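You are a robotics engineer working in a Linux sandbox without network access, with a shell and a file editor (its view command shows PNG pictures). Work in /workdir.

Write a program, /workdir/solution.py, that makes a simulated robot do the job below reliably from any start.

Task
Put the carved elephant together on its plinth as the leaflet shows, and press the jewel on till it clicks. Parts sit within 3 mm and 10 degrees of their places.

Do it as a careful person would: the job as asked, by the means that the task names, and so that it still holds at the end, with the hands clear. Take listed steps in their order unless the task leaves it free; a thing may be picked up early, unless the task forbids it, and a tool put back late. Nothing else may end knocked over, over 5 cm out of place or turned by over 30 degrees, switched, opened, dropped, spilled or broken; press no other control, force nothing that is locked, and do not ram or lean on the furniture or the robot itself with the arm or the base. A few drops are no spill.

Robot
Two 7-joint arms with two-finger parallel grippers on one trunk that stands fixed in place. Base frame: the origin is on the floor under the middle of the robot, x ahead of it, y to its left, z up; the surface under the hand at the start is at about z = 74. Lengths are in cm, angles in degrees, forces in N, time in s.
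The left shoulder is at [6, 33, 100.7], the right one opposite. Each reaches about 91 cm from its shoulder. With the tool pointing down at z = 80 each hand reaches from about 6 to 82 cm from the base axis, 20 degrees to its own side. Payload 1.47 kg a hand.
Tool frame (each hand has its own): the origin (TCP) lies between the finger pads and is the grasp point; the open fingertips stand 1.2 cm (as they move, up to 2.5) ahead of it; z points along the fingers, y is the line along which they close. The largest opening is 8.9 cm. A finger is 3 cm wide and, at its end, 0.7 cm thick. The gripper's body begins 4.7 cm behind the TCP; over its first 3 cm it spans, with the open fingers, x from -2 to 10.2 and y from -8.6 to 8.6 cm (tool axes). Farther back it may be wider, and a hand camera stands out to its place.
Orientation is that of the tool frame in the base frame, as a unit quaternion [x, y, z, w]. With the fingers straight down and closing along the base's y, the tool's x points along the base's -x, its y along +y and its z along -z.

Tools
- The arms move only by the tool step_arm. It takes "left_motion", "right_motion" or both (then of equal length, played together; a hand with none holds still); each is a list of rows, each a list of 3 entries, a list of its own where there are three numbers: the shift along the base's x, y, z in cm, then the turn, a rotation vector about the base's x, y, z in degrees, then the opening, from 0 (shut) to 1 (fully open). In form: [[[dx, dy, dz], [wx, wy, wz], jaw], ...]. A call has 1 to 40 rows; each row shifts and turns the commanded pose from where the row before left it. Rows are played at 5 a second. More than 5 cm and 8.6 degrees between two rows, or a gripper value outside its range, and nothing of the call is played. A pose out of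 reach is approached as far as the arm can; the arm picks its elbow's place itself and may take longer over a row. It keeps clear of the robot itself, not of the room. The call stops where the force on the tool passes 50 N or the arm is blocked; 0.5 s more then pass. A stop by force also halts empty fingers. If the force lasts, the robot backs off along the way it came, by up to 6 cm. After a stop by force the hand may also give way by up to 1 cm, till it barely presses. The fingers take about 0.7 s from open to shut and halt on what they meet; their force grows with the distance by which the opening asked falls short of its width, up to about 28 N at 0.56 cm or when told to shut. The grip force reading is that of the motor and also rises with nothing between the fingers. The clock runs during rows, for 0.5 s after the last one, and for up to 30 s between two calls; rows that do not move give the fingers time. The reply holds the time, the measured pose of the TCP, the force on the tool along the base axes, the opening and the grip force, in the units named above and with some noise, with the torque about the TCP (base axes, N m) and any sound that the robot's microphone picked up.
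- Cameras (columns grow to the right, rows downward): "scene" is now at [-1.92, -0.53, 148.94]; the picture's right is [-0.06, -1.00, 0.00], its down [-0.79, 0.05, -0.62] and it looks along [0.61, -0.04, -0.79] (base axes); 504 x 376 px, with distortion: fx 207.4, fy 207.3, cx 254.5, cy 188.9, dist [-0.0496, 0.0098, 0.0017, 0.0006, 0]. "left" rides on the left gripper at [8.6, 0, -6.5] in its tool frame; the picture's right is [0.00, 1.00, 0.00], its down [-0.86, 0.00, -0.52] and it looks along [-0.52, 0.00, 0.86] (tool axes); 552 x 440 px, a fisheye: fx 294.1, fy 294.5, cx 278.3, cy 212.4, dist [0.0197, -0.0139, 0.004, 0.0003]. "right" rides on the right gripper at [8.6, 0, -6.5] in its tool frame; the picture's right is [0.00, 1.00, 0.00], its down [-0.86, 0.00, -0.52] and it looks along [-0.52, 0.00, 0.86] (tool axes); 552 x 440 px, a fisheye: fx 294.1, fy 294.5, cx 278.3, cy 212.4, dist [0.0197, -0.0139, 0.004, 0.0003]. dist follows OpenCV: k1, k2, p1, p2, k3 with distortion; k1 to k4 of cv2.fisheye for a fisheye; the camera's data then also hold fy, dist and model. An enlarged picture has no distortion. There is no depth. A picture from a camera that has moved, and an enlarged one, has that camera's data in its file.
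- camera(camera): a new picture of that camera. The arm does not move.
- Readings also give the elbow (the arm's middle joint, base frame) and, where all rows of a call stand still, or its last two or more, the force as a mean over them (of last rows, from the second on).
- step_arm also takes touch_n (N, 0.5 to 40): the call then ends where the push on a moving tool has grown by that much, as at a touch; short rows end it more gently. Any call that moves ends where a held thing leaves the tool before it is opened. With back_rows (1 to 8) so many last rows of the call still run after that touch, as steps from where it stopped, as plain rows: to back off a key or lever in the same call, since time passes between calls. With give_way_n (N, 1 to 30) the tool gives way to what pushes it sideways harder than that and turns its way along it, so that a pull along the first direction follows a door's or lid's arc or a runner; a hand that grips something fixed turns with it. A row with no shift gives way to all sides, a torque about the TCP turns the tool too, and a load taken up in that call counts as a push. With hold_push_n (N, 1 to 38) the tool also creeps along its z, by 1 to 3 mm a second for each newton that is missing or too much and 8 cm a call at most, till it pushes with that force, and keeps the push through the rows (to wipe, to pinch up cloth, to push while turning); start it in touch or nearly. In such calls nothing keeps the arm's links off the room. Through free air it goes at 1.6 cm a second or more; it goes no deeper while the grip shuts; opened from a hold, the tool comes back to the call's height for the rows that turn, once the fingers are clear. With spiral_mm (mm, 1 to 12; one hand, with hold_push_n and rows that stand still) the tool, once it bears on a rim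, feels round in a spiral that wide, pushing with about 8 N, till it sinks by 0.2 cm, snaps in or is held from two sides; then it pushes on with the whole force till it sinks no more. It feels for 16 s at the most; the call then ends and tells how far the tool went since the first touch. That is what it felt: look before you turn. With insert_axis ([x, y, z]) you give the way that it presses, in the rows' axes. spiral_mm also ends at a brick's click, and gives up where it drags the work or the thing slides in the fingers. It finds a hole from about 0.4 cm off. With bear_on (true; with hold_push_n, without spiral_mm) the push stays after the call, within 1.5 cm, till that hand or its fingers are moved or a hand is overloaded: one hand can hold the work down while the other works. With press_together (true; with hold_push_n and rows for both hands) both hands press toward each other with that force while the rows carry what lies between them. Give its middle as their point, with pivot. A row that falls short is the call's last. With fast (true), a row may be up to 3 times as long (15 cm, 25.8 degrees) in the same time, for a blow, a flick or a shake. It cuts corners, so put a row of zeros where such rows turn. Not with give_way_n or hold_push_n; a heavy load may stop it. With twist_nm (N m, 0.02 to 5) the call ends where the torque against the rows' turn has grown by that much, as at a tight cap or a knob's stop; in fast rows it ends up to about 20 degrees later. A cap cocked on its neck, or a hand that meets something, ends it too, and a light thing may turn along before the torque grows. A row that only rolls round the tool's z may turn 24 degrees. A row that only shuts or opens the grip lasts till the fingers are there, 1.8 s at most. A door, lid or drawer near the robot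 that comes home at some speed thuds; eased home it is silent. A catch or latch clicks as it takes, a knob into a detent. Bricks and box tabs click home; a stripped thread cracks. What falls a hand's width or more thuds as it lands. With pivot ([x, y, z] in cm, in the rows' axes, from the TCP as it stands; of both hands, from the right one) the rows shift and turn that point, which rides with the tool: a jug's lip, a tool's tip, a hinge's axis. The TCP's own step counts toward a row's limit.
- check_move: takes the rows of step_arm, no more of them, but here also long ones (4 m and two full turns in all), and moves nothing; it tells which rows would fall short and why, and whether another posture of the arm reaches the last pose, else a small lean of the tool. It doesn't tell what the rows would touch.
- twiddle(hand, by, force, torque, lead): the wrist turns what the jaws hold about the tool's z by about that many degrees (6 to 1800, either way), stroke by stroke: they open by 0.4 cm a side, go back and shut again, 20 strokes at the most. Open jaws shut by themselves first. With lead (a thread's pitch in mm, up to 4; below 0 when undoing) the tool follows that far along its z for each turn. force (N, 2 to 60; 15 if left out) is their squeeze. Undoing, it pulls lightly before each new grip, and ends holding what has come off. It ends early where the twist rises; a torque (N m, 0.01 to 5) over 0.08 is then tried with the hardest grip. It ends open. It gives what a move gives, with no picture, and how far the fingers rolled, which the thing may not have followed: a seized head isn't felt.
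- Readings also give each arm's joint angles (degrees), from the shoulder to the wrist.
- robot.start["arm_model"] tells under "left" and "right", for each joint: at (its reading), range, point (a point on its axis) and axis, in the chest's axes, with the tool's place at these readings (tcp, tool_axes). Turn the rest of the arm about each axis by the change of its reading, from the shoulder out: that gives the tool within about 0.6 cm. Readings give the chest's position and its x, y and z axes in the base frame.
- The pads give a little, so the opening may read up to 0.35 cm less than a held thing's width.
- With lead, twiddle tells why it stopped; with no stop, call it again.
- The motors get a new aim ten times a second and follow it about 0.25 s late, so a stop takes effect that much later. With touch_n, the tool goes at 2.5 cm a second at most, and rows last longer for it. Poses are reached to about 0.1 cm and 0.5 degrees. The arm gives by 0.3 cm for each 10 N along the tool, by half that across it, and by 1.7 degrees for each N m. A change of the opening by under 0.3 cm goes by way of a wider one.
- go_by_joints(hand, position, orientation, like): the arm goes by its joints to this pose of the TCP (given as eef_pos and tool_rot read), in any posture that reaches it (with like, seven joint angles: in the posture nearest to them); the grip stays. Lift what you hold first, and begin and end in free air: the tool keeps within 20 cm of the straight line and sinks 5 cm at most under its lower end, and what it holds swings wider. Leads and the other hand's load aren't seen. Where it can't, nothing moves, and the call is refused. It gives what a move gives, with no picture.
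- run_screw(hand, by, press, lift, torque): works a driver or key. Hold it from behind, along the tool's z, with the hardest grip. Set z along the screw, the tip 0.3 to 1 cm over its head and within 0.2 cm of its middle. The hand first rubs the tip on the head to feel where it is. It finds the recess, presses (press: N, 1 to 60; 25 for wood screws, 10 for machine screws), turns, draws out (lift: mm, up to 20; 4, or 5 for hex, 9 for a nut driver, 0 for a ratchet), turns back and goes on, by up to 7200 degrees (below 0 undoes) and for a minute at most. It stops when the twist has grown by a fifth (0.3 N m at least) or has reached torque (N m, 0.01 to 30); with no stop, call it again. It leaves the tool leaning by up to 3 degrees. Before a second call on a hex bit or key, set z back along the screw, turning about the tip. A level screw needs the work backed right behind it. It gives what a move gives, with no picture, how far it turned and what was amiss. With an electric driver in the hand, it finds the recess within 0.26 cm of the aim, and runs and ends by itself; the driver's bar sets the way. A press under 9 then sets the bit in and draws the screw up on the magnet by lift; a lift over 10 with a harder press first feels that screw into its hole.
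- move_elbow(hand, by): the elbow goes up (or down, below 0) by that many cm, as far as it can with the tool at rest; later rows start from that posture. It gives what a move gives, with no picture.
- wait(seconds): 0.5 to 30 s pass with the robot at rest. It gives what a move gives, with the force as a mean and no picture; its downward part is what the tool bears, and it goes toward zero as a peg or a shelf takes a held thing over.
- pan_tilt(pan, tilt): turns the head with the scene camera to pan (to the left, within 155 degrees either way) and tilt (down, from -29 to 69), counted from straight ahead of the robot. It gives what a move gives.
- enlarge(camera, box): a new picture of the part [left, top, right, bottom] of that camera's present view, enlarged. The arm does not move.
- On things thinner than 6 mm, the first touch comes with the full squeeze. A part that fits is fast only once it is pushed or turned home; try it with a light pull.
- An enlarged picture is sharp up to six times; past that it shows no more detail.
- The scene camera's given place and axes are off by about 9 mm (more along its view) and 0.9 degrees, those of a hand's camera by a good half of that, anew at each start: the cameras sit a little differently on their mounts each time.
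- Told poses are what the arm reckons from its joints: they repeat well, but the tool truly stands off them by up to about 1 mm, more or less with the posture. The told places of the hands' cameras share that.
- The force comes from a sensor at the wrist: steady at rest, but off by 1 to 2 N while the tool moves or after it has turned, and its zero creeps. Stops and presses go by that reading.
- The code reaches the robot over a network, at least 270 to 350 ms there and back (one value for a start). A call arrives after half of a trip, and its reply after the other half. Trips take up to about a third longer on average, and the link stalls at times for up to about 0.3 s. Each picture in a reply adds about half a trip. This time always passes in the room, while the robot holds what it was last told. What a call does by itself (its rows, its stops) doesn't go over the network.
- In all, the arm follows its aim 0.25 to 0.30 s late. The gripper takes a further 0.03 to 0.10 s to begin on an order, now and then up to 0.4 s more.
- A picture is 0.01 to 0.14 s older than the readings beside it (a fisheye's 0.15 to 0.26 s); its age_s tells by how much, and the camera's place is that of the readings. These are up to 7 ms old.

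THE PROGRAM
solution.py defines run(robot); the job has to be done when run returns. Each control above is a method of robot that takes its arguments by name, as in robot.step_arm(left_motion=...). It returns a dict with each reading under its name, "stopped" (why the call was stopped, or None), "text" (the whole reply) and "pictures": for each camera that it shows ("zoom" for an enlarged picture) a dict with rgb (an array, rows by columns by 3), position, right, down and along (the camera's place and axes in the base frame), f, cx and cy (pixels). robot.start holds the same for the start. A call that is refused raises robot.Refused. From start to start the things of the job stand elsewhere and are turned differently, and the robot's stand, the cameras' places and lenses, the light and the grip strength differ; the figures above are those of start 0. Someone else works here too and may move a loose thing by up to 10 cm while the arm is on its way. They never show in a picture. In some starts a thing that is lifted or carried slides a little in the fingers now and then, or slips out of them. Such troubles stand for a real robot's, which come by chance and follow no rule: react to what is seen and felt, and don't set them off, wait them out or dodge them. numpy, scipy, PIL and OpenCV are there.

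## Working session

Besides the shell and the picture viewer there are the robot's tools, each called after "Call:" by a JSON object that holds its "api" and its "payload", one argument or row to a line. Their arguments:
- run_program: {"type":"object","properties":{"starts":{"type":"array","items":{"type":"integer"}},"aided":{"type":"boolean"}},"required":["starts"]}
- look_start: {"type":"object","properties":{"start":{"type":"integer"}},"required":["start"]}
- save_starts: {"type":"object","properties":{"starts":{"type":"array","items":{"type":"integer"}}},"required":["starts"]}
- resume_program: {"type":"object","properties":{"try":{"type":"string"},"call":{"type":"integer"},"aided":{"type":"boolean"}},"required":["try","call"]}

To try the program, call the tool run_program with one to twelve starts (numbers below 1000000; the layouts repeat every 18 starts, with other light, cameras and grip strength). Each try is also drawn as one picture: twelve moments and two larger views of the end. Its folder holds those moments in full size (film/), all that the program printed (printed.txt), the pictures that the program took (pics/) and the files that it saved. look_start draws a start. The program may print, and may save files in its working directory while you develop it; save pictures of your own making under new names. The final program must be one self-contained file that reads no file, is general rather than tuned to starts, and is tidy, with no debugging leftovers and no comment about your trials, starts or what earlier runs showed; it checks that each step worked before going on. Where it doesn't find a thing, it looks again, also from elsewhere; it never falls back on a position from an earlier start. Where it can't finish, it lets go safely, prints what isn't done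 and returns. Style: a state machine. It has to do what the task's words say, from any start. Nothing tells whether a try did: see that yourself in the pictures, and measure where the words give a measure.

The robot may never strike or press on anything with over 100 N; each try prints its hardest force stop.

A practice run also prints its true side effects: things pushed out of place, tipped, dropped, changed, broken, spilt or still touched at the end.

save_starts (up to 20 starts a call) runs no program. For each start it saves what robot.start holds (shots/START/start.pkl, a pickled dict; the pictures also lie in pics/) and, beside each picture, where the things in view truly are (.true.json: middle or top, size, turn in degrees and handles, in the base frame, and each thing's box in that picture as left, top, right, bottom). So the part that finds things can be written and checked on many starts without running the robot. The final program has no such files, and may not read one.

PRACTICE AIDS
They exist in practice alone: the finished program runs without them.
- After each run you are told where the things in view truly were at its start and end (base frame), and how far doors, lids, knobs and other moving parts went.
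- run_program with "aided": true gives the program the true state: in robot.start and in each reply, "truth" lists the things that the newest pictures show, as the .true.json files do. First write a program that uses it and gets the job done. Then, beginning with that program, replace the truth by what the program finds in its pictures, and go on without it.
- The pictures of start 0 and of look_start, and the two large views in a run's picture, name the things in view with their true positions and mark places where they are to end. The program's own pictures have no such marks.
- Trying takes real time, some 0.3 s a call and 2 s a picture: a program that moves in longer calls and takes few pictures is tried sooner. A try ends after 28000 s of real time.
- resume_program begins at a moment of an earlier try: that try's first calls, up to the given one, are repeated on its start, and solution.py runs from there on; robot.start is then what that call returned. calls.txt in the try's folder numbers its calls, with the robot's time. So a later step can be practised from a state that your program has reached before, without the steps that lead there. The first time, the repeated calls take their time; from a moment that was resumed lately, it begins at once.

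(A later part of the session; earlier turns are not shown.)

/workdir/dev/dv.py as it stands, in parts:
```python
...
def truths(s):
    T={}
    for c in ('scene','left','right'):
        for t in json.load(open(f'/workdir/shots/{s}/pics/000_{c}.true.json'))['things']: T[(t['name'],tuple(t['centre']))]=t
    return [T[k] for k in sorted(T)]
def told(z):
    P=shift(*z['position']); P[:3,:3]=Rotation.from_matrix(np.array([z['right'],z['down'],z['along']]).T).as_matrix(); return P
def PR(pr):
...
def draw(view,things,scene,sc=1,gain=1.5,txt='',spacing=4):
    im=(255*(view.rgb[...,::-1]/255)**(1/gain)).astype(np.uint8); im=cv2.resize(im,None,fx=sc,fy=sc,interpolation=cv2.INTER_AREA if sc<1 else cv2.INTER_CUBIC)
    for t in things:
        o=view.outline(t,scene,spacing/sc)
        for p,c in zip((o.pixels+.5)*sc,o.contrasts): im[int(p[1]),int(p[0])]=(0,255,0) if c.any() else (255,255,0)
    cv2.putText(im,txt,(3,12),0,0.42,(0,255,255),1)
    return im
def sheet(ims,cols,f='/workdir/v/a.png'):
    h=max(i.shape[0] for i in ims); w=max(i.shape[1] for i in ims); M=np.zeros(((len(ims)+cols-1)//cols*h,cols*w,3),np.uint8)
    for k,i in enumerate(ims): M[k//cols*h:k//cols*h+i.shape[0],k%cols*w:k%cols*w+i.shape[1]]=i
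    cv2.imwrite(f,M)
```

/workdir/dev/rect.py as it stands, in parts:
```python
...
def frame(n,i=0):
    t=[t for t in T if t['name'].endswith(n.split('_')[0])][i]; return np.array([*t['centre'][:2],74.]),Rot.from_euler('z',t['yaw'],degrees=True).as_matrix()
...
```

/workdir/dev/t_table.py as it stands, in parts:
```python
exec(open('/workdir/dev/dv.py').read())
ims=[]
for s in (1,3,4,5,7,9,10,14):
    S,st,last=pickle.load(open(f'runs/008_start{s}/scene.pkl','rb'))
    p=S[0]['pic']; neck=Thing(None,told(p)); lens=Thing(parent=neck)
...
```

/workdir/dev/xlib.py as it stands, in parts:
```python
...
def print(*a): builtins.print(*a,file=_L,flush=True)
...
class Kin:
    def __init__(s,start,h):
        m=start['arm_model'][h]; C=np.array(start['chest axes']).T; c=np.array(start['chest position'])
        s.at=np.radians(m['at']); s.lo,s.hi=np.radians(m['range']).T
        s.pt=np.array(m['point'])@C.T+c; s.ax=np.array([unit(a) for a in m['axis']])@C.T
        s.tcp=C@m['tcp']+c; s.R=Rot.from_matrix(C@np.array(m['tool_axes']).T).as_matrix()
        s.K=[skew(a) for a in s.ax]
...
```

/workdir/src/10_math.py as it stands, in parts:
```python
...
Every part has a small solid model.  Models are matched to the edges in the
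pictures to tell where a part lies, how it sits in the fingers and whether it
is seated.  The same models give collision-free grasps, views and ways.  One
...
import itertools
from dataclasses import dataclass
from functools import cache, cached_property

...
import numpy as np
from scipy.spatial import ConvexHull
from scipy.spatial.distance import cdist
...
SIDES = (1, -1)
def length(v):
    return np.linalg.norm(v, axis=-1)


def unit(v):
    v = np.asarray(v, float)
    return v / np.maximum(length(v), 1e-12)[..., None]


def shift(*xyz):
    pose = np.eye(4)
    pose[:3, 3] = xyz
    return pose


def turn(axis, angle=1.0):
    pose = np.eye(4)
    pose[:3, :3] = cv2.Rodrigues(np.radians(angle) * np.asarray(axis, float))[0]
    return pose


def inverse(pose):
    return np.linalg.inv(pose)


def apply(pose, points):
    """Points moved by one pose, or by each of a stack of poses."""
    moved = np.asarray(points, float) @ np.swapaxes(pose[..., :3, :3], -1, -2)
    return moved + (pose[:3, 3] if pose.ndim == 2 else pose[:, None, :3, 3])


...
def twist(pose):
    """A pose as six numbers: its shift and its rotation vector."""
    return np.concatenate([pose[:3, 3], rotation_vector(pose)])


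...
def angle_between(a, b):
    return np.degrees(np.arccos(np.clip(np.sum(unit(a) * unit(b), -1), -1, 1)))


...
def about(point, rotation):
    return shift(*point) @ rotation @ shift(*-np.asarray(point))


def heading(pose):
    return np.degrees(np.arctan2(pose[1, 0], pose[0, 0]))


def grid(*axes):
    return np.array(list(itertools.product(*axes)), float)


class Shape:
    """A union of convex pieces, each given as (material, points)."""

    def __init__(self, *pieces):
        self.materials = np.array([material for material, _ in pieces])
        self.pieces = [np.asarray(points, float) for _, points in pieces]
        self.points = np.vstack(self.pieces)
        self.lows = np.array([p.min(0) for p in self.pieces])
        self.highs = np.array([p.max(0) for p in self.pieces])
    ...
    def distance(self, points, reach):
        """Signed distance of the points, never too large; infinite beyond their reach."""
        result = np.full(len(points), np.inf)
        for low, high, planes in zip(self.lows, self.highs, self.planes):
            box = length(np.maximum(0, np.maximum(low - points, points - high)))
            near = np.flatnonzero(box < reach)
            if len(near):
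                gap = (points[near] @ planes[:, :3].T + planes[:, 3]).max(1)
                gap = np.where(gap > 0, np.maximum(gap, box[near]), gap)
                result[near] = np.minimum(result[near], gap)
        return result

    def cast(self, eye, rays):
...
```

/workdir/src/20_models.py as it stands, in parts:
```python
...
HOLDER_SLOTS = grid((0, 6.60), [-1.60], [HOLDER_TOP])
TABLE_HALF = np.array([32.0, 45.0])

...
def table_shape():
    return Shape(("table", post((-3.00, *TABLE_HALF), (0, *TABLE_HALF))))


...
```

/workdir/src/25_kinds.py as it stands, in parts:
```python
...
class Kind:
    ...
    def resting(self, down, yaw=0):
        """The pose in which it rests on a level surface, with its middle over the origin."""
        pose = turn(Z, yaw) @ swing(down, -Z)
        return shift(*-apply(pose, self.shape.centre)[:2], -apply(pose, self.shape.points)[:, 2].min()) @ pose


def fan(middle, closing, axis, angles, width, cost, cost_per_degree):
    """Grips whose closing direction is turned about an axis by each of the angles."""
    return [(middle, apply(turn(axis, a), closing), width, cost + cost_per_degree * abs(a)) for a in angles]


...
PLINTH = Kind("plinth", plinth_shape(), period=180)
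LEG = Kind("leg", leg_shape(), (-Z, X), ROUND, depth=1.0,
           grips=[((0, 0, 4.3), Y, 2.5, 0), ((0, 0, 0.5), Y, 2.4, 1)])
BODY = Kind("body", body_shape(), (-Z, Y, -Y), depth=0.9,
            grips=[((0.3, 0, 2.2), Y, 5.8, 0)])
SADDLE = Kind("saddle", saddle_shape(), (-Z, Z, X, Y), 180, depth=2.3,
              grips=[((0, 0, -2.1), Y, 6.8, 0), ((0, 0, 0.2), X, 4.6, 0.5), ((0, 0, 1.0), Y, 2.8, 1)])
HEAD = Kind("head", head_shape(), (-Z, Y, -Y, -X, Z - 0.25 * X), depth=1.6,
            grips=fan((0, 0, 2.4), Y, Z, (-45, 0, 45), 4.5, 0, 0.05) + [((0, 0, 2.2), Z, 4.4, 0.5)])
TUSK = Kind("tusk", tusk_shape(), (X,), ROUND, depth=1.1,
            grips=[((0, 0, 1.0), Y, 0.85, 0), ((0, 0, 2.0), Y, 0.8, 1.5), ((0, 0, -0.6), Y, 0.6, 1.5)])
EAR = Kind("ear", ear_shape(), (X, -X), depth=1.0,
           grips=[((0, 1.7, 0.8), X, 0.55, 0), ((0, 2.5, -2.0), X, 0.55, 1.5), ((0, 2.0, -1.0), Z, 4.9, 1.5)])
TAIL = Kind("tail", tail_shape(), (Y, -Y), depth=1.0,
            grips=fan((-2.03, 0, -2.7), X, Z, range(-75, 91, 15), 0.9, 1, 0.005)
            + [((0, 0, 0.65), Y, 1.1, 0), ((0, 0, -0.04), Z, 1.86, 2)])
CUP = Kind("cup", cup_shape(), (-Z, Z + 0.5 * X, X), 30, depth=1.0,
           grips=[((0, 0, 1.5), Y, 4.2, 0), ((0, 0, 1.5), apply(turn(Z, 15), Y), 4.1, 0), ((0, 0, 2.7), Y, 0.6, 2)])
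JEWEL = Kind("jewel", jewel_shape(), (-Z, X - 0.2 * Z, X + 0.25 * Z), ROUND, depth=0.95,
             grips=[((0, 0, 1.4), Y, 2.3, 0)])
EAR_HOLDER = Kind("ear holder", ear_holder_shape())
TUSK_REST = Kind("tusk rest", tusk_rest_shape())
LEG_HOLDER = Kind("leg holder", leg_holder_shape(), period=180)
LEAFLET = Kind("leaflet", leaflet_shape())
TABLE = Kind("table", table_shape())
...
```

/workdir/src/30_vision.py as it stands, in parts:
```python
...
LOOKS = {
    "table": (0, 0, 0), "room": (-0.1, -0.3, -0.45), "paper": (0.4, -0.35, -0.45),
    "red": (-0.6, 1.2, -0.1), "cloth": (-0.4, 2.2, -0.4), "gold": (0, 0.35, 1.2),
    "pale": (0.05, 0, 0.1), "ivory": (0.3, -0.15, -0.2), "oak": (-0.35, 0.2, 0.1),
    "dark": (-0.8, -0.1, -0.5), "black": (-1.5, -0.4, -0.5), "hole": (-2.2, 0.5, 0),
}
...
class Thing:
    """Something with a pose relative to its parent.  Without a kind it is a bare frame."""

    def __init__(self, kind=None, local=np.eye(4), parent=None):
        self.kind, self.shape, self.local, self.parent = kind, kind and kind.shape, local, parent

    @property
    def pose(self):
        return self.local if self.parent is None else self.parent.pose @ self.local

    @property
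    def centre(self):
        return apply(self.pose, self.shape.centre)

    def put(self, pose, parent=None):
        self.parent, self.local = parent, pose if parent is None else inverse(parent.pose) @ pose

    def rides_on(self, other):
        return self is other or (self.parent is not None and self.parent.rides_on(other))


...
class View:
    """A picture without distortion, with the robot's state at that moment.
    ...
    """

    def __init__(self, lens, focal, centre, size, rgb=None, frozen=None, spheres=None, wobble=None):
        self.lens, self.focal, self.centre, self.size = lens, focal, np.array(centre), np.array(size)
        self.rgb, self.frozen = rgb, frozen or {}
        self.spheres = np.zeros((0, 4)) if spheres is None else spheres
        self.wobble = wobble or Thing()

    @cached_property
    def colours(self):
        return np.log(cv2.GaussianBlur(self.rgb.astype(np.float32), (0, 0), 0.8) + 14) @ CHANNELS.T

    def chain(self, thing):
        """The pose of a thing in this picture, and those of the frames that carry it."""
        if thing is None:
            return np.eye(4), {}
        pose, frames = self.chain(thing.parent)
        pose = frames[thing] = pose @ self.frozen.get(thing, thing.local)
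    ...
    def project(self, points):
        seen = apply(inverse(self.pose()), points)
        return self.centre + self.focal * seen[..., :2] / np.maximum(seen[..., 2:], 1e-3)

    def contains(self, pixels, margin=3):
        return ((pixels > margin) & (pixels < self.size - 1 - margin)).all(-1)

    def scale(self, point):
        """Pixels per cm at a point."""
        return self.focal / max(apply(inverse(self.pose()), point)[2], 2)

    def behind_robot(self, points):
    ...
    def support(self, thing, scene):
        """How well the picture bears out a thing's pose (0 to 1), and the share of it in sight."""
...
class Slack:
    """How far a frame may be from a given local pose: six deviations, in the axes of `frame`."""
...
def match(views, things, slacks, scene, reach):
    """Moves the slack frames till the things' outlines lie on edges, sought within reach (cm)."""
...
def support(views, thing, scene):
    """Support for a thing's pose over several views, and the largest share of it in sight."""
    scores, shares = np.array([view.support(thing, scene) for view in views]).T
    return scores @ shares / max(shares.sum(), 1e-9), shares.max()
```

View /workdir/v/a.png

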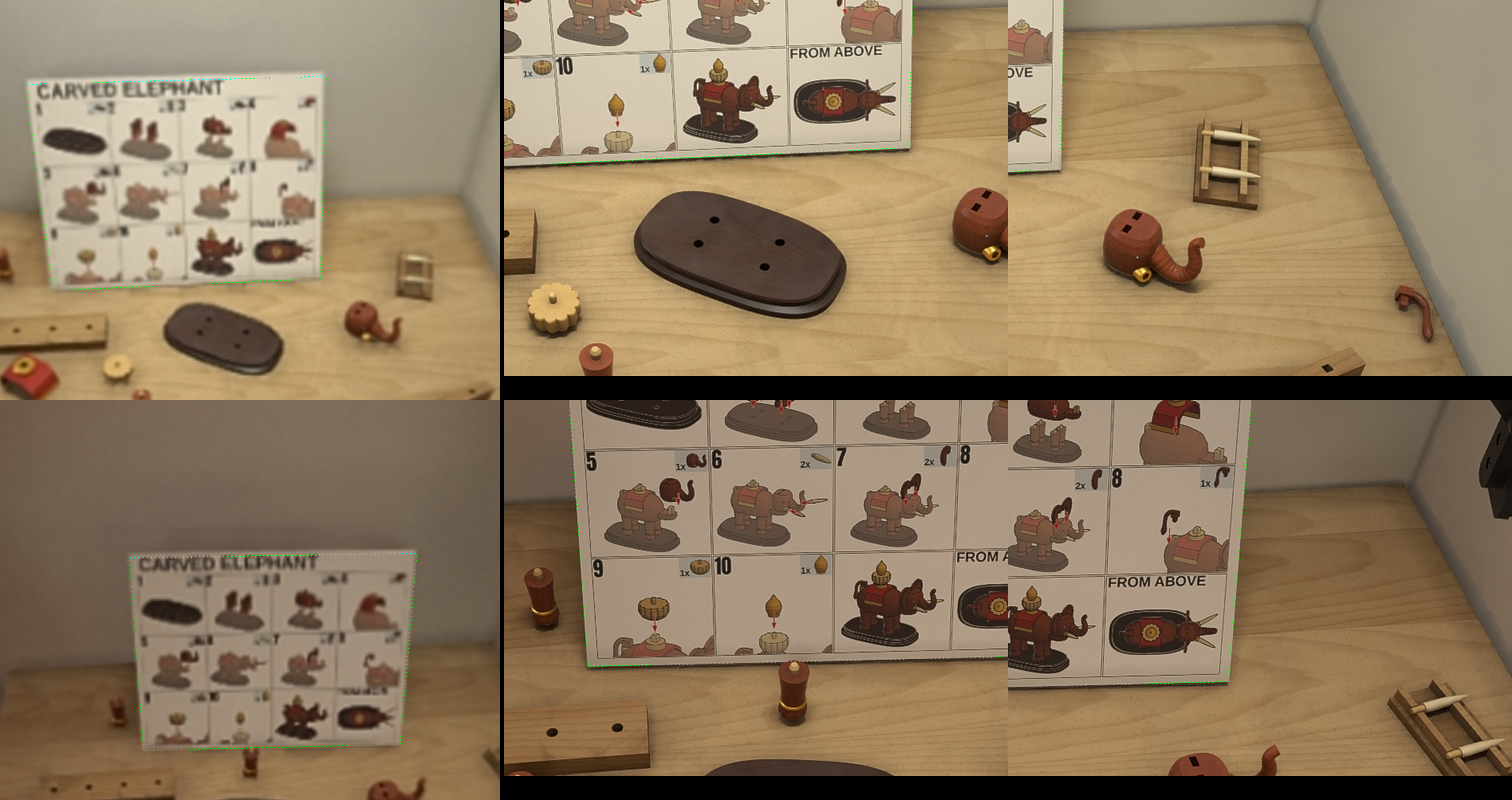

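```bash
cd /workdir && sed -i 's/TABLE_HALF = np.array(\[32.0, 45.0\])/TABLE_HALF = np.array([31.8, 45.35, 0])/; s/return Shape(("table", post((-3.00, \*TABLE_HALF), (0, \*TABLE_HALF))))/return Shape(("table", post((-0.05, *TABLE_HALF[:2]), (0, *TABLE_HALF[:2]))))/' src/20_models.py && cat > src/35_search.py <<'E'
class Finder:
    """Slides the outline of a kind of thing over the edges that no known thing accounts for."""
    SECTORS = 16

    def __init__(self, view, kind, known, middle):
        self.view, self.kind = view, kind
        self.shrink = min(1.0, max(2.5 / kind.step, 4) / view.scale(middle))
        self.colours = cv2.resize(view.colours, None, fx=self.shrink, fy=self.shrink, interpolation=cv2.INTER_AREA)
        self.look = np.array(LOOKS[kind.shape.materials[0]])
        self.vivid = self.look[1:].max() > 1
        self.free = ~self.covered(known)
        if self.vivid:
            self.free &= self.tinted(known[0])
        self.maps = {}

    def cells(self, points):
        return np.clip((self.view.project(points) + 0.5) * self.shrink, -1e4, 1e4).astype(np.int32)

    def covered(self, known):
        mask = np.zeros(self.colours.shape[:2], np.uint8)
        for thing in known:
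            cells = self.cells(apply(self.view.pose(thing), thing.shape.points))
            if thing.kind is not TABLE and np.abs(cells).max() < 1e4:
                pieces = np.split(cells, np.cumsum([len(piece) for piece in thing.shape.pieces]))
                for material, corners in zip(thing.shape.materials, pieces):
                    if not self.vivid or material == "paper" or max(LOOKS[material]) > 1:
                        cv2.fillConvexPoly(mask, cv2.convexHull(corners), 1)
        return cv2.dilate(mask, np.ones((5, 5))) > 0

    def tinted(self, table):
        """Where the picture has the sought hue, judged against that of the table."""
        spots = apply(table.pose, grid(*[np.linspace(-1, 1, 40)] * 2, [0]) * TABLE_HALF)
        columns, rows = self.cells(spots[self.view.contains(self.view.project(spots), 2 / self.shrink)]).T
        samples = self.colours[rows, columns][self.free[rows, columns]]
        plain = np.median(samples if len(samples) > 10 else self.colours.reshape(-1, 3), axis=0)
        hue = (self.colours - plain)[..., 1:] @ unit(self.look[1:])
        return cv2.dilate(np.uint8(hue > 0.35), np.ones((7, 7))) > 0

    def edge_distance(self, contrast, sectors, cells):
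        """Distance from the cells to the nearest edge with that contrast and direction."""
        signed = length(contrast) > 0.45 and self.kind is not TABLE
        key = tuple(contrast) if signed else None
        if key not in self.maps:
            image = self.colours @ np.float32(unit(contrast) if signed else X + Z * (self.kind is TABLE))
            strength, angle = cv2.cartToPolar(*(cv2.Sobel(image, -1, k, 1 - k, scale=0.25) for k in (1, 0)))
            strong = self.free & (strength > 0.09 + 0.13 * signed * min(length(contrast), 1.5))
            sector = np.where(strong, angle * self.SECTORS / (2 * np.pi) % self.SECTORS, self.SECTORS).astype(np.uint8)
            count = self.SECTORS if signed else self.SECTORS // 2
            others = [np.uint8(np.append((k - np.arange(self.SECTORS)) % count > 1, 1)) for k in range(count)]
            self.maps[key] = np.array([cv2.distanceTransform(o[sector], cv2.DIST_L2, 3) for o in others]).clip(0, 1e4)
        maps = self.maps[key]
        inside = np.clip(cells, 0, np.array(maps.shape[:0:-1]) - 1)
        return maps[sectors % len(maps), inside[..., 1], inside[..., 0]] + np.abs(cells - inside) @ (1, 1)

    def rate(self, pose, places):
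        """How well the thing, in this pose shifted to each of the nearby places, fits the edges."""
        middle = places.mean(0)
        scale = self.view.scale(middle)
        spacing = self.kind.shape.radius * scale / 6
        outline = self.view.outline(Thing(self.kind, shift(*middle) @ pose), [], spacing, margin=-np.inf)
        sectors = np.round(np.arctan2(*outline.normals.T[::-1]) * self.SECTORS / (2 * np.pi)).astype(int)
        cells = self.cells(outline.points + (places - middle)[:, None])
        total = np.zeros(len(places))
        for contrast in set(map(tuple, outline.contrasts)):
            rows = (outline.contrasts == contrast).all(1)
            distance = self.edge_distance(contrast, sectors[rows], cells[:, rows])
            total += np.exp(-(distance / (0.7 * self.kind.step * scale * self.shrink)) ** 2).sum(1)
        return total / max(len(sectors), 1)

    def guesses(self, poses, places):
        """The best (score, pose) for each pose in each patch of the places that has edges all round."""
        centres = self.cells(places + apply(poses[0], self.kind.shape.centre))
        reach = self.kind.shape.radius * self.view.scale(places) * self.shrink
        edges = self.edge_distance(-self.look, np.arange(self.SECTORS)[:, None], centres)
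        places = places[(edges < reach).sum(0) >= 7]
        patches = np.floor(places[:, :2] / (7 + self.kind.shape.radius)) @ (1, 1000)
        for patch, pose in itertools.product(np.unique(patches), poses):
            scores = self.rate(pose, places[patches == patch])
            yield scores.max(), shift(*places[patches == patch][scores.argmax()]) @ pose


def resting_slack(thing, along=1.0, yaw=10.0):
    """Slack for a thing that lies about.  Unless it stands upright it may be leaning on something."""
    upright = angle_between(thing.pose[:3, 2], Z) < 2 and thing.kind is not EAR
    up, tilt = (0.02, 0.1) if upright else (0.25, 6.0)
    return Slack(thing, (along, along, up, tilt, tilt, yaw), frame=inverse(thing.pose) @ shift(*thing.centre))


def overlap(thing, others):
    """How deep a thing sticks in the others."""
    skin = apply(thing.pose, np.vstack([thing.shape.skin, [piece.mean(0) for piece in thing.shape.pieces]]))
    return -min([0] + [other.shape.distance(apply(inverse(other.pose), skin), 0.1).min() for other in others])


def search(views, kind, poses, places, known, count=1, enough=0.55):
    """Up to so many things that the views show in about one of the poses, shifted to one of the places.

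    The known things begin with the table.
    """
    centres = places + apply(poses[0], kind.shape.centre)
    margins = np.array([view.margin(view.project(centres)) for view in views])
    guesses = []
    for number, view in enumerate(views):
        share = places[(margins.argmax(0) == number) & (margins.max(0) > 0)]
        if len(share):
            guesses += Finder(view, kind, known, share.mean(0)).guesses(poses, share)
    tried = {}
    for guess, pose in sorted(guesses, key=lambda g: -g[0]):
        thing = Thing(kind, pose)
        if len(tried) == 4 + 3 * count or guess < 0.25:
            break
        rivals = [score for other, score in tried.items() if length(thing.centre - other.centre) < 2]
        if len(rivals) < 4 and max(rivals, default=0) < 0.8 and overlap(thing, known) < 1.2:
            seeing = [view for view in views if view.contains(view.project(thing.centre), -20)]
            match(seeing, [thing], [resting_slack(thing)], known, 1.5 * kind.step)
            score, share = support(seeing, thing, known)
            tried[thing] = score * min(1, 0.6 + share)
    found = []
    for thing in sorted(tried, key=tried.get, reverse=True):
        thing.score = tried[thing]
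        if tried[thing] > enough and overlap(thing, known + found) < 0.4:
            found.append(thing)
    return found[:count]


E
python3 - <<'E'
s=open('/workdir/src/25_kinds.py').read()
s=s.replace('''    @cached_property
    def spins''','''    @property
    def step(self):
        """The spacing of the places at which it is sought."""
        return min(0.25 + 0.07 * self.shape.radius, 1.5)

    @cached_property
    def spins''').replace('''

def fan(''','''
    def resting_poses(self, rests):
        step = 12 if self.shape.radius > 6 else 15
        return [self.resting(down, yaw) for down in rests
                for yaw in range(0, self.period if abs(unit(down)[2]) == 1 else 360, step)]

    def places(self, middle, half):
        return middle + grid(*[np.arange(-h, h + 1e-6, self.step) for h in half])


def fan(''')
open('/workdir/src/25_kinds.py','w').write(s)
s=open('/workdir/src/30_vision.py').read()
s=s.replace('''    def contains(self, pixels, margin=3):
        return ((pixels > margin) & (pixels < self.size - 1 - margin)).all(-1)

    def scale(self, point):
        """Pixels per cm at a point."""
        return self.focal / max(apply(inverse(self.pose()), point)[2], 2)
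''','''    def margin(self, pixels):
        return np.minimum(pixels, self.size - 1 - pixels).min(-1)

    def contains(self, pixels, margin=3):
        return self.margin(pixels) > margin

    def scale(self, points):
        """Pixels per cm at the points."""
        return self.focal / np.maximum(apply(inverse(self.pose()), points)[..., 2], 2)
''')
s=s.replace('''    scores, shares = np.array([view.support(thing, scene) for view in views]).T''','''    scores, shares = np.array([(0, 0)] + [view.support(thing, scene) for view in views]).T''')
open('/workdir/src/30_vision.py','w').write(s)
E
cat > dev/t_search.py <<'E'
exec(open('/workdir/dev/dv.py').read())
exec(open('/workdir/src/35_search.py').read().replace('found[:count]','found'))
for s in map(int,sys.argv[1:]):
    S,st,last=pickle.load(open(f'runs/008_start{s}/scene.pkl','rb'))
    p=S[0]['pic']; neck=Thing(None,told(p)); lens=Thing(parent=neck)
    K=np.array([[p['f'],0,p['cx']],[0,p['fy'],p['cy']],[0,0,1]])
    full=View(lens,p['f'],(p['cx'],p['cy']),(504,376),cv2.undistort(p['rgb'],K,np.array(p['dist'])))
    V=[View(lens,z['pic']['f'],(z['pic']['cx'],z['pic']['cy']),(504,376),z['pic']['rgb']) for z in S[1:]]
    t0=time.time()
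    lf=search([full],LEAFLET,[turn(Z,a) for a in range(-20,21,5)],LEAFLET.places((75,-5,74),(25,25,0)),[],1,.3)[:1]
    r=search([full],TABLE,[turn(Z,a) for a in (-3,0,3)],TABLE.places((65,-5,74),(20,20,0)),[],1,.2); table=r[0]
    match([full],[table],[Slack(table,(2,2,1.5,1,1,2))],lf,3);match(V,[table],[Slack(table,(2,2,1.5,1,1,2))],lf,1)
    print(s,'table',[round(float(a.score),2) for a in r[:3]],twist(table.pose),np.round(support(V,table,lf),2),round(time.time()-t0,1))
    flat=shift(*table.pose[:2,3],74)@turn(Z,heading(table.pose)); lens.put(flat@inverse(table.pose)@lens.pose,neck); table.local=flat
    known=[table]; c=table.pose[:3,3]
    T=truths(s); line=''
    for kind,n in ((LEAFLET,1),(PLINTH,1),(SADDLE,1),(BODY,1),(HEAD,1),(LEG,4),(JEWEL,1),(CUP,1),(EAR_HOLDER,1),(LEG_HOLDER,1),(TUSK_REST,1),(EAR,2),(TUSK,2),(TAIL,1)):
        t0=time.time()
        if kind is LEAFLET: r=search([full],kind,[turn(Z,a) for a in range(-20,21,5)],kind.places(c,TABLE_HALF),known,1,.3)
        elif kind is EAR:
            h=[t for t in known if t.kind is EAR_HOLDER][0]; r=search(V,kind,[turn(Z,heading(h.pose)+a) for a in (0,180)],np.vstack([kind.places(p,(.5,.5,0)) for p in apply(h.pose,HOLDER_SLOTS)]),known,2,.3)
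        elif kind is TUSK:
            h=[t for t in known if t.kind is TUSK_REST][0]; p=h.pose[:3,3]+1.35*Z; r=search(V,kind,[kind.resting(X,heading(h.pose)+a) for a in (0,180)],kind.places(p,(4,4,0)),[t for t in known if t is not h],2,.3)
        else: r=search(V,kind,kind.resting_poses(kind.rests if kind in(LEG,TAIL) else kind.rests[:1]),kind.places(c,TABLE_HALF),known,n,.3)
        out=[]
        for k,t in enumerate(r[:n+1]):
            d=min([(length(t.centre[:2]-x['centre'][:2])) for x in T if x['name'].endswith(kind.name)]+[99])
            out.append(('%.2f' if k<n else '[%.2f]')%t.score+('(%.0f)'%d if 3<d<99 and k<n else ''))
        known+=r[:n]
        line+=' | %s %s %.0fs'%(kind.name,' '.join(out),time.time()-t0)
    print(line)
    sheet([draw(v,known,known,gain=1.2) for v in V],3,f'v/s{s}.png')
E
export OMP_NUM_THREADS=1 OPENBLAS_NUM_THREADS=1; python3 dev/t_search.py 10 3 1 4 > v/o1.txt 2>&1 & python3 dev/t_search.py 5 7 9 14; wait; cat v/o1.txt
```

```text
5 table [0.88, 0.67, 0.67] [ 74.51 -14.19  74.38   0.28  -0.56  -0.22] [1.   0.31] 0.6
 | leaflet 0.75 [0.75] 0s | plinth 0.79 [0.31] 3s | saddle 0.94 [0.36] 2s | body 0.78 [0.32] 4s | head 0.80 4s | leg 0.91 0.89 0.84 0.55(4) [0.48] 5s | jewel 0.74 [0.49] 0s | cup 0.91 [0.57] 1s | ear holder 0.95 [0.42] 3s | leg holder 0.94 [0.37] 2s | tusk rest 0.89 [0.42] 4s | ear  0s | tusk 0.79 0.78 [0.75] 0s | tail 0.87 [0.68] 3s
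7 table [0.85, 0.85, 0.57] [ 59.23 -12.23  74.45   0.63  -0.19   0.89] [0.98 0.15] 0.5
 | leaflet 0.79 [0.72] 0s | plinth 0.77 [0.33] 2s | saddle 0.91 [0.31] 2s | body 0.71 [0.31] 4s | head 0.83 3s | leg 0.91 0.90 0.83 0.79 [0.54] 3s | jewel 0.86 [0.38] 0s | cup 0.90 [0.52] 1s | ear holder 0.94 [0.58] 4s | leg holder 0.91 [0.63] 2s | tusk rest 0.87 [0.69] 4s | ear  0s | tusk 0.85 0.56 [0.47] 0s | tail 0.92 3s
9 table [0.68, 0.68, 0.67] [ 59.81 -13.    71.57   0.29  -0.21   0.62] [0.99 0.12] 0.5
 | leaflet 0.73 [0.73] 0s | plinth 0.73 3s | saddle 0.79 [0.79] 2s | body 0.81 3s | head 0.88 4s | leg 0.88 0.86 0.86 0.78 [0.49] 3s | jewel 0.86 0s | cup 0.88 [0.46] 1s | ear holder 0.92 3s | leg holder 0.90 2s | tusk rest 0.90 [0.63] 4s | ear 0.32(4) 0s | tusk 0.73 0.70 [0.69] 0s | tail  1s
14 table [0.86, 0.85, 0.62] [68.63 -3.57 73.95  1.02 -0.55 -0.16] [0.98 0.3 ] 0.5
 | leaflet 0.75 [0.75] 0s | plinth 0.70 [0.32] 2s | saddle 0.78 [0.78] 2s | body 0.79 3s | head 0.80 [0.30] 4s | leg 0.90 0.88 0.86 0.58(3) [0.45] 3s | jewel 0.91 [0.56] 0s | cup 0.89 [0.44] 1s | ear holder 0.96 [0.53] 2s | leg holder 0.96 1s | tusk rest 0.88 [0.71] 4s | ear  0s | tusk 0.81 0.77 [0.77] 0s | tail 0.90 [0.51] 3s
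10 table [0.69, 0.69, 0.68] [65.92 -4.92 72.44 -0.25  0.66 -0.34] [0.99 0.3 ] 0.8
 | leaflet 0.77 [0.77] 0s | plinth 0.71 [0.32] 3s | saddle 0.84 [0.41] 3s | body 0.72 4s | head 0.83 5s | leg 0.91 0.91 0.90 0.83 [0.50] 3s | jewel 0.92 [0.45] 1s | cup 0.87 [0.46] 1s | ear holder 0.96 [0.50] 4s | leg holder 0.90 [0.31] 1s | tusk rest 0.89 [0.65] 5s | ear  0s | tusk 0.69 0.67 [0.67] 0s | tail 0.96 4s
3 table [0.87, 0.87, 0.61] [68.51 -4.15 73.76  0.72 -0.21 -0.44] [0.99 0.3 ] 0.7
 | leaflet 0.74 [0.74] 0s | plinth 0.71 3s | saddle 0.81 [0.32] 2s | body 0.75 3s | head 0.81 3s | leg 0.89 0.86 0.86 0.86 [0.65] 3s | jewel 0.86 [0.63] 0s | cup 0.93 [0.48] 1s | ear holder 0.89 [0.47] 2s | leg holder 0.96 [0.32] 1s | tusk rest 0.79 [0.65] 3s | ear  0s | tusk 0.78 0.73 [0.72] 0s | tail 0.87 2s
1 table [0.79, 0.79, 0.79] [68.28 -2.01 73.36  0.2  -0.02  0.85] [0.98 0.31] 0.5
 | leaflet 0.72 [0.72] 0s | plinth 0.76 2s | saddle 0.85 [0.34] 2s | body 0.85 4s | head 0.79 4s | leg 0.87 0.85 0.83 0.57 [0.45] 3s | jewel 0.88 [0.38] 0s | cup 0.88 [0.49] 1s | ear holder 0.93 [0.39] 3s | leg holder 0.95 [0.33] 1s | tusk rest 0.91 [0.47] 4s | ear  0s | tusk 0.78 0.77 [0.68] 0s | tail 0.91 [0.51] 3s
4 table [0.69, 0.69, 0.69] [71.87 -3.69 73.07  0.23  0.44 -0.52] [0.99 0.29] 0.5
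 | leaflet 0.79 [0.79] 0s | plinth 0.73 2s | saddle 0.85 2s | body 0.75 3s | head 0.79 3s | leg 0.90 0.89 0.88 0.88 [0.50] 3s | jewel 0.93 [0.33] 0s | cup 0.89 [0.46] 1s | ear holder 0.95 [0.35] 2s | leg holder 0.94 [0.39] 1s | tusk rest 0.87 [0.41] 4s | ear  0s | tusk 0.72 0.71 [0.61] 0s | tail 0.45 [0.43] 2s
```

```bash
cd /workdir && python3 - <<'E'
s=open('/workdir/src/10_math.py').read()
s=s.replace('''def inverse(pose):''','''def turns(axis, angles, point=np.zeros(3)):
    """A stack of turns about one axis through a point."""
    cross, angles = np.cross(np.eye(3), axis), np.radians(angles)[:, None, None]
    poses = np.tile(np.eye(4), (len(angles), 1, 1))
    poses[:, :3, :3] += np.sin(angles) * cross + (1 - np.cos(angles)) * (cross @ cross)
    poses[:, :3, 3] = point - poses[:, :3, :3] @ point
    return poses


def shifted(poses, offsets):
    poses = poses.copy()
    poses[..., :3, 3] += offsets
    return poses


def pose_from(origin, axes):
    return shift(*origin) @ turn(Rotation.from_matrix(np.transpose(axes)).as_rotvec(degrees=True))


def inverse(pose):''')
s=s.replace('''    return moved + (pose[:3, 3] if pose.ndim == 2 else pose[:, None, :3, 3])''','''    return moved + (pose[..., None, :3, 3] if moved.ndim == pose.ndim else pose[..., :3, 3])''')
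s=s.replace('''from dataclasses import dataclass
''','''from collections import Counter
from dataclasses import dataclass
from enum import Enum, auto
''').replace('''from scipy.spatial import ConvexHull''','''from scipy.sparse.csgraph import dijkstra
from scipy.spatial import ConvexHull''')
s=s.replace('''        for low, high, planes in zip(self.lows, self.highs, self.planes):
            box = length(np.maximum(0, np.maximum(low - points, points - high)))
            near = np.flatnonzero(box < reach)
            if len(near):
                gap = (points[near] @ planes[:, :3].T + planes[:, 3]).max(1)
                gap = np.where(gap > 0, np.maximum(gap, box[near]), gap)
                result[near] = np.minimum(result[near], gap)
        return result
''','''        rows = np.flatnonzero(box_distance(points, self.lows.min(0), self.highs.max(0)) < reach)
        points, reach = np.float32(points[rows]), np.broadcast_to(reach, len(result))[rows]
        for low, high, planes in zip(self.lows, self.highs, self.planes):
            outside = box_distance(points, low, high)
            near = np.flatnonzero(outside < reach)
            for batch in np.array_split(near, 1 + len(near) // 4000):
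                gap = (planes[:, :3] @ points[batch].T + planes[:, 3:]).max(0)
                gap = np.where(gap > 0, np.maximum(gap, outside[batch]), gap)
                result[rows[batch]] = np.minimum(result[rows[batch]], gap)
        return result
''')
s=s.replace('''class Shape:''','''def box_distance(points, low, high):
    return length(points - np.minimum(np.maximum(points, low), high))


class Shape:''')
s=s.replace('''    return np.linalg.norm(v, axis=-1)''','''    return np.sqrt(np.einsum("...i,...i", v, v))''')
open('/workdir/src/10_math.py','w').write(s)
E
cat > src/40_arm.py <<'E'
# ------------------------------------------------------------ robot models
# A ball is (x, y, z, radius).  A posture is seven joint angles.

FULL_OPENING = 8.89
REST_POSTURE = np.array([0, -25, 0, 110, 0, 95, 0], float)


def fingertip(width):
    """How far the fingertips stand ahead of the TCP at an opening."""
    return np.sqrt(5.5 ** 2 - (width / 2 - 0.9) ** 2) - 3.0


def balls(radius, xs, ys, zs):
    return grid(xs, ys, zs, [radius])


FINGER_BALLS = np.vstack([
    balls(0.15, (-1.35, -0.68, 0, 0.68, 1.35), (0.15, 0.57), [-0.15]),
    balls(0.36, (-1.24, 1.24), [0.36], (-0.6, -1.3, -2.0, -2.8, -3.7)),
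    balls(0.36, (-0.42, 0.42), [0.36], [-0.6]),
    balls(0.69, (-0.3, 0.3), [0.69], (-1.35, -2.3, -3.3)),
    balls(1.0, (-0.5, 0.5), [1.1], [-4.7])])
PALM_BALLS = np.vstack([
    balls(2.0, (-1.2, 1.2), (-3.7, -1.25, 1.25, 3.7), [-6.2]),
    balls(3.9, [0], (-1.9, 1.9), [-9.8]),
    balls(4.7, [0], [0], (-13.5, -17.0)),
    [(9.4, 0, -7.7, 2.8), (5.5, 0, -10.6, 1.8), (-4.2, 0, -9.8, 3.0), (0, -4.6, -16.5, 1.6)]])


def gripper_balls(widths):
    """The gripper at each of the openings, in its tool frame."""
    w = np.asarray(widths, float)[:, None]
    finger = FINGER_BALLS + np.stack([0 * w, w / 2, fingertip(w), 0 * w], -1)
    knee = np.stack([0 * w, 4.6 + 0.37 * w, -3.9 - 0.12 * w - 0.02 * w ** 2, 1.2 + 0 * w], -1)
    links = [knee + share * (finger[:, -1:] * (0, 1, 1, 1) - knee) for share in (0, 0.35, 0.7)]
    side = np.concatenate([finger, *links], 1)
    return np.concatenate([side, side * (1, -1, 1, 1), np.tile(PALM_BALLS, (len(w), 1, 1))], 1)


def carried(poses, local_balls):
    """Balls moved by each of the poses."""
    centres = apply(poses, local_balls[..., :3])
    return np.concatenate([centres, np.broadcast_to(local_balls[..., 3:], centres.shape[:-1] + (1,))], -1)


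def ball_gaps(moving, fixed):
    """The least gap between each set of moving balls and the fixed ones."""
    a, b = np.float32(moving), np.float32(fixed)
    squares = ((length(a[..., :3]) ** 2)[..., None] + (length(b[..., :3]) ** 2)[..., None, :]
               - 2 * a[..., :3] @ np.swapaxes(b[..., :3], -1, -2))
    return (np.sqrt(np.abs(squares)) - a[..., 3:] - b[..., None, :, 3]).min((-1, -2), initial=np.inf)


def angle_about(axis, u, v):
    """The turn about the axis that takes u toward v."""
    return np.degrees(np.arctan2(np.cross(u, v) @ axis, (u * v).sum(-1) - (u @ axis) * (v @ axis)))


def angles_for(axis, u, v, product):
    """The two turns of u about the axis that give it this dot product with v; NaN if there is none."""
    cosine = (product - (u @ axis) * (v @ axis)) / (length(np.cross(axis, u)) * length(np.cross(axis, v)) + 1e-9)
    spread = np.where(np.abs(cosine) < 1.0001, np.degrees(np.arccos(np.clip(cosine, -1, 1))), np.nan)
    return angle_about(axis, u, v)[..., None] + spread[:, None] * SIDES


class Arm:
    """The kinematics of one arm, from the robot's own account of its joints."""
    ROLLS = np.arange(-168, 169, 6)
    LONGEST = 64.3
    LEVERS = np.radians([60, 60, 45, 50, 22, 26, 10])

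    def __init__(self, start, name):
        model, chest = start["arm_model"][name], pose_from(start["chest position"], start["chest axes"])
        self.at, self.limits = np.array(model["at"]), np.transpose(model["range"])
        self.points, self.axes = apply(chest, model["point"]), unit(model["axis"] @ chest[:3, :3].T)
        self.tool = chest @ pose_from(model["tcp"], model["tool_axes"])
        self.shoulder = self.points[0]
        self.links, self.link_balls = self.clothe()

    def clothe(self):
        """Balls round the links, and for each the number of joints that move it."""
        shoulder, _, top, elbow, wrist, _, flange = self.points
        hinge, bend, nod = self.axes[1::2]
        forearm = self.axes[4] * np.sign(self.axes[4] @ (wrist - elbow))
        parts = [(0, shoulder - d * Z, 6) for d in (8, 15, 22)]
        parts += [(2, shoulder + s * (top - shoulder) + d * hinge, 6) for s in (0, 0.45) for d in (0, 7)]
        parts += [(3, shoulder + 0.75 * (top - shoulder), 5.5), (3, elbow, 5.5), (4, elbow - 6.5 * bend, 5.5)]
        parts += [(4, wrist - 27 * forearm - 5.5 * bend, 5.5)]
        parts += [(4, wrist - d * forearm, 5) for d in (25, 19)]
        parts += [(5, wrist - d * forearm - e * nod, 4.6) for d, e in ((13, 1), (7, 4), (0, 5.3))]
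        parts += [(6, wrist + 2 * nod, 5), (6, flange + self.tool[:3, 2], 4.8), (6, flange + 5 * self.tool[:3, 2], 4.8)]
        return np.array([link for link, _, _ in parts]), np.array([(*at, radius) for _, at, radius in parts])

    def joint(self, number, angles):
        return turns(self.axes[number], angles, self.points[number])

    def forward(self, postures):
        """The tool's pose and the links' balls in each posture."""
        moved, centres = np.eye(4), np.tile(self.link_balls, (len(postures), 1, 1))
        for number, angles in enumerate(np.transpose(postures - self.at)):
            moved = moved @ self.joint(number, angles)
            rows = self.links == number + 1
            centres[:, rows] = carried(moved, self.link_balls[rows])
        return moved @ self.tool, centres

    def stretch(self, tools):
        """The least distance from shoulder to wrist with the tool in each pose."""
        flange, wrist = apply(inverse(self.tool), self.points[[6, 5]])
        offset = np.einsum("...ji,...j", tools[..., :3, :3], self.shoulder - tools[..., :3, 3]) - flange
        return np.hypot(length(offset[..., :2]) - length(wrist - flange), offset[..., 2])

    def solve(self, tools):
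        """For each tool pose, a row of postures that reach it and how awkward each is (infinite if none)."""
        shoulder, elbow, wrist, axes = self.shoulder, self.points[3], self.points[5], self.axes
        hands = ((tools @ inverse(self.tool))[:, None] @ self.joint(6, self.at[6] - self.ROLLS)).reshape(-1, 4, 4)
        back = np.einsum("nji,nj->ni", hands[:, :3, :3], shoulder - hands[:, :3, 3]) - wrist
        upper, lower = shoulder - elbow, wrist - elbow
        bends = angles_for(axes[3], lower, upper, (upper @ upper + lower @ lower - length(back) ** 2) / 2)[:, 1]
        toward = apply(self.joint(3, -bends), shoulder) - wrist
        nods = angles_for(axes[5], back, axes[4], toward @ axes[4])
        rows, branches = np.nonzero(np.isfinite(nods) & (length(back) < self.LONGEST)[:, None])
        bends, nods = bends[rows], nods[rows, branches]
        twists = angle_about(axes[4], apply(turns(axes[5], nods), back[rows, None])[:, 0], toward[rows])
        rest = hands[rows] @ self.joint(5, -nods) @ self.joint(4, -twists) @ self.joint(3, -bends)
        pointing = rest[:, :3, :3] @ axes[2]
        rolls = self.ROLLS[rows % len(self.ROLLS)] - self.at[6]
        postures, costs = np.zeros((len(hands), 2, 2, 7)), np.full((len(hands), 2, 2), np.inf)
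        for branch, lifts in enumerate(angles_for(axes[1], axes[2], axes[0], pointing @ axes[0]).T):
            pans = angle_about(axes[0], apply(turns(axes[1], lifts), axes[2]), pointing)
            left = turns(axes[1], -lifts) @ turns(axes[0], -pans) @ rest
            swivels = angle_about(axes[2], axes[3], left[:, :3, :3] @ axes[3])
            found = (np.stack([pans, lifts, swivels, bends, twists, nods, rolls], 1) + self.at + 180) % 360 - 180
            room = np.minimum(found - self.limits[0], self.limits[1] - found).min(1)
            cost = (length(found / (120, 200, 70, np.inf, 130, np.inf, 300)) ** 2 + np.maximum(0, 1 - room / 20)
                    + np.maximum(0, length(back[rows]) - self.LONGEST + 3) / 3)
            postures[rows, branches, branch] = found
            costs[rows, branches, branch] = np.where((room > 6) & (cost < 4), cost, np.inf)
        return postures.reshape(len(tools), 4 * len(self.ROLLS), 7), costs.reshape(len(tools), 4 * len(self.ROLLS))

    def follow(self, tools, postures):
        """For each tool pose the posture nearest to a given one, and by how much the joints differ."""
        options, costs = self.solve(tools)
        change = np.where(np.isfinite(costs), length(options - postures[..., None, :]), np.inf)
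        return options[np.arange(len(tools)), change.argmin(1)], change.min(1)


def told_pose(picture):
    return pose_from(picture["position"], [picture[axis] for axis in ("right", "down", "along")])


class Camera:
    """A camera whose lens rides on a carrier; the robot tells where it believes the lens to be."""

    def __init__(self, name, picture, carrier, wobble):
        self.name, self.carrier, self.wobble = name, carrier, wobble
        self.mount = inverse(carrier.pose) @ told_pose(picture)
        self.lens = Thing(local=self.mount, parent=carrier)
        self.size = np.array(picture["rgb"].shape[1::-1])
        self.focal, self.centre = picture["f"], np.array([picture["cx"], picture["cy"]])

    def window(self, point, radius):
        """The part of the picture that shows a ball, or None if its middle is out of view."""
        seen = apply(inverse(self.lens.pose), point)
        angle, spread = np.radians(angle_between(seen, Z)), np.arctan2(radius, length(seen))
        if self.name == "scene":
            slope = np.tan(min(angle, 1.1))
            angle, spread = slope * (1 - 0.04 * slope ** 2), spread * (1 + 0.6 * slope ** 2)
        middle = self.centre + self.focal * angle * unit(seen[:2])
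        if np.minimum(middle, self.size - middle).min() < 20:
            return None
        half = np.clip(self.focal * spread / self.size[1], 1 / 12, 1 / 2) * self.size
        middle = np.clip(middle, half, self.size - half)
        return [int(v) for v in (*(middle - half), *(middle + half))]


class Hand:
    """An arm with its gripper and camera, as last read."""

    def __init__(self, start, name):
        self.name, self.arm, self.tool = name, Arm(start, name), Thing()
        self.fingers = [Thing(FINGER, parent=self.tool) for _ in SIDES]
        self.posture = self.width = self.force = self.load = self.other = None
        self.read(start)
        self.opening = self.width
        self.camera = Camera(name, start["pictures"][name], self.tool, wobble=(0.06, 0.08))

    def read(self, reply):
        spin = Rotation.from_quat(reply[f"{self.name}_tool_rot"]).as_rotvec(degrees=True)
        self.tool.local = shift(*reply[f"{self.name}_eef_pos"]) @ turn(spin)
        self.posture = np.array(reply[f"{self.name}_joint angles"], float)
        self.force = np.array(reply[f"{self.name}_contact_force"], float)
        self.width = reply[f"{self.name}_width"]
        for finger, yaw in zip(self.fingers, (0, 180)):
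            finger.local = turn(Z, yaw) @ shift(0, self.width / 2, fingertip(self.width))

    def tool_balls(self):
        """The gripper and its load, in the tool frame."""
        local = gripper_balls([self.width])[0]
        if self.load is None:
            return local
        return np.vstack([np.insert(apply(self.load.local, self.load.shape.skin), 3, 0.1, axis=1), local])

    def balls(self, postures=None):
        """Load, gripper and arm in each posture, or as they stand."""
        if postures is None:
            return np.vstack([carried(self.tool.pose, self.tool_balls()), self.arm.forward(self.posture[None])[1][0]])
        tools, links = self.arm.forward(postures)
        return np.concatenate([carried(tools, self.tool_balls()), links], 1)


E
cat > dev/t_arm.py <<'E'
exec(open('/workdir/dev/dv.py').read())
st=pickle.load(open('shots/0/start.pkl','rb'))
H={h:Hand(st,h) for h in('left','right')}
for h in H.values():
    q=np.random.uniform([-60,-40,-50,40,-100,-30,-160],[60,60,50,150,100,130,160],(500,7)); q[:,6]=np.round(q[:,6]/6)*6
    T,_=h.arm.forward(q); t=time.time(); p,ch=h.arm.follow(T,q); print(time.time()-t,np.percentile(ch,[50,90,99]),np.abs(h.arm.forward(p)[0]-T)[np.isfinite(ch)].max(), twist(h.arm.forward(REST_POSTURE[None])[0][0]),twist(h.camera.mount))
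ims=[]
def over(p,B,flip):
    im=cv2.resize((255*(p['rgb'][...,::-1]/255)**.7).astype(np.uint8),None,fx=1.6,fy=1.6); s=apply(inverse(told(p)),B[:,:3])
    for x,r in zip(s,B[:,3]):
        if x[2]<5: continue
        a=np.radians(angle_between(x,Z)); k=1
        if p['rgb'].shape[0]==376: k=1/np.cos(a); a=np.tan(a); a*=1-.04*a*a
        u=(np.array([p['cx'],p['cy']])+p['f']*a*unit(x[:2]))*1.6
        cv2.circle(im,tuple(u.astype(int).tolist()),int(1.6*k*p['f']*r/length(x)),(0,160,0),1)
    ims.append(im[::-1,::-1] if flip else im)
over(st['pictures']['scene'],np.vstack([h.balls() for h in H.values()]),0)
L=pickle.load(open('runs/004_start0/log.pkl','rb'))
for i,j in((5,6),(9,10),(10,9)):
    h=H[L[j]['hand']]; h.width=L[j]['width']; over(L[i]['pic'],h.balls(np.array([L[j]['q']]))[0],1)
sheet(ims,2)
E
export OMP_NUM_THREADS=1 OPENBLAS_NUM_THREADS=1; python3 dev/t_arm.py
```

```text
0.12568402290344238 [0.02 0.1  0.52] 0.007699676582589632 [  39.43   33.    115.52 -179.99    0.02    0.01] [  8.63  -0.03  -6.47 -24.38 -24.42  87.63]
0.10983419418334961 [0.02 0.15 1.79] 0.007322726809192659 [ 39.4  -33.02 115.51 180.    -0.02   0.  ] [  8.62   0.01  -6.45 -24.35 -24.38  87.59]
```

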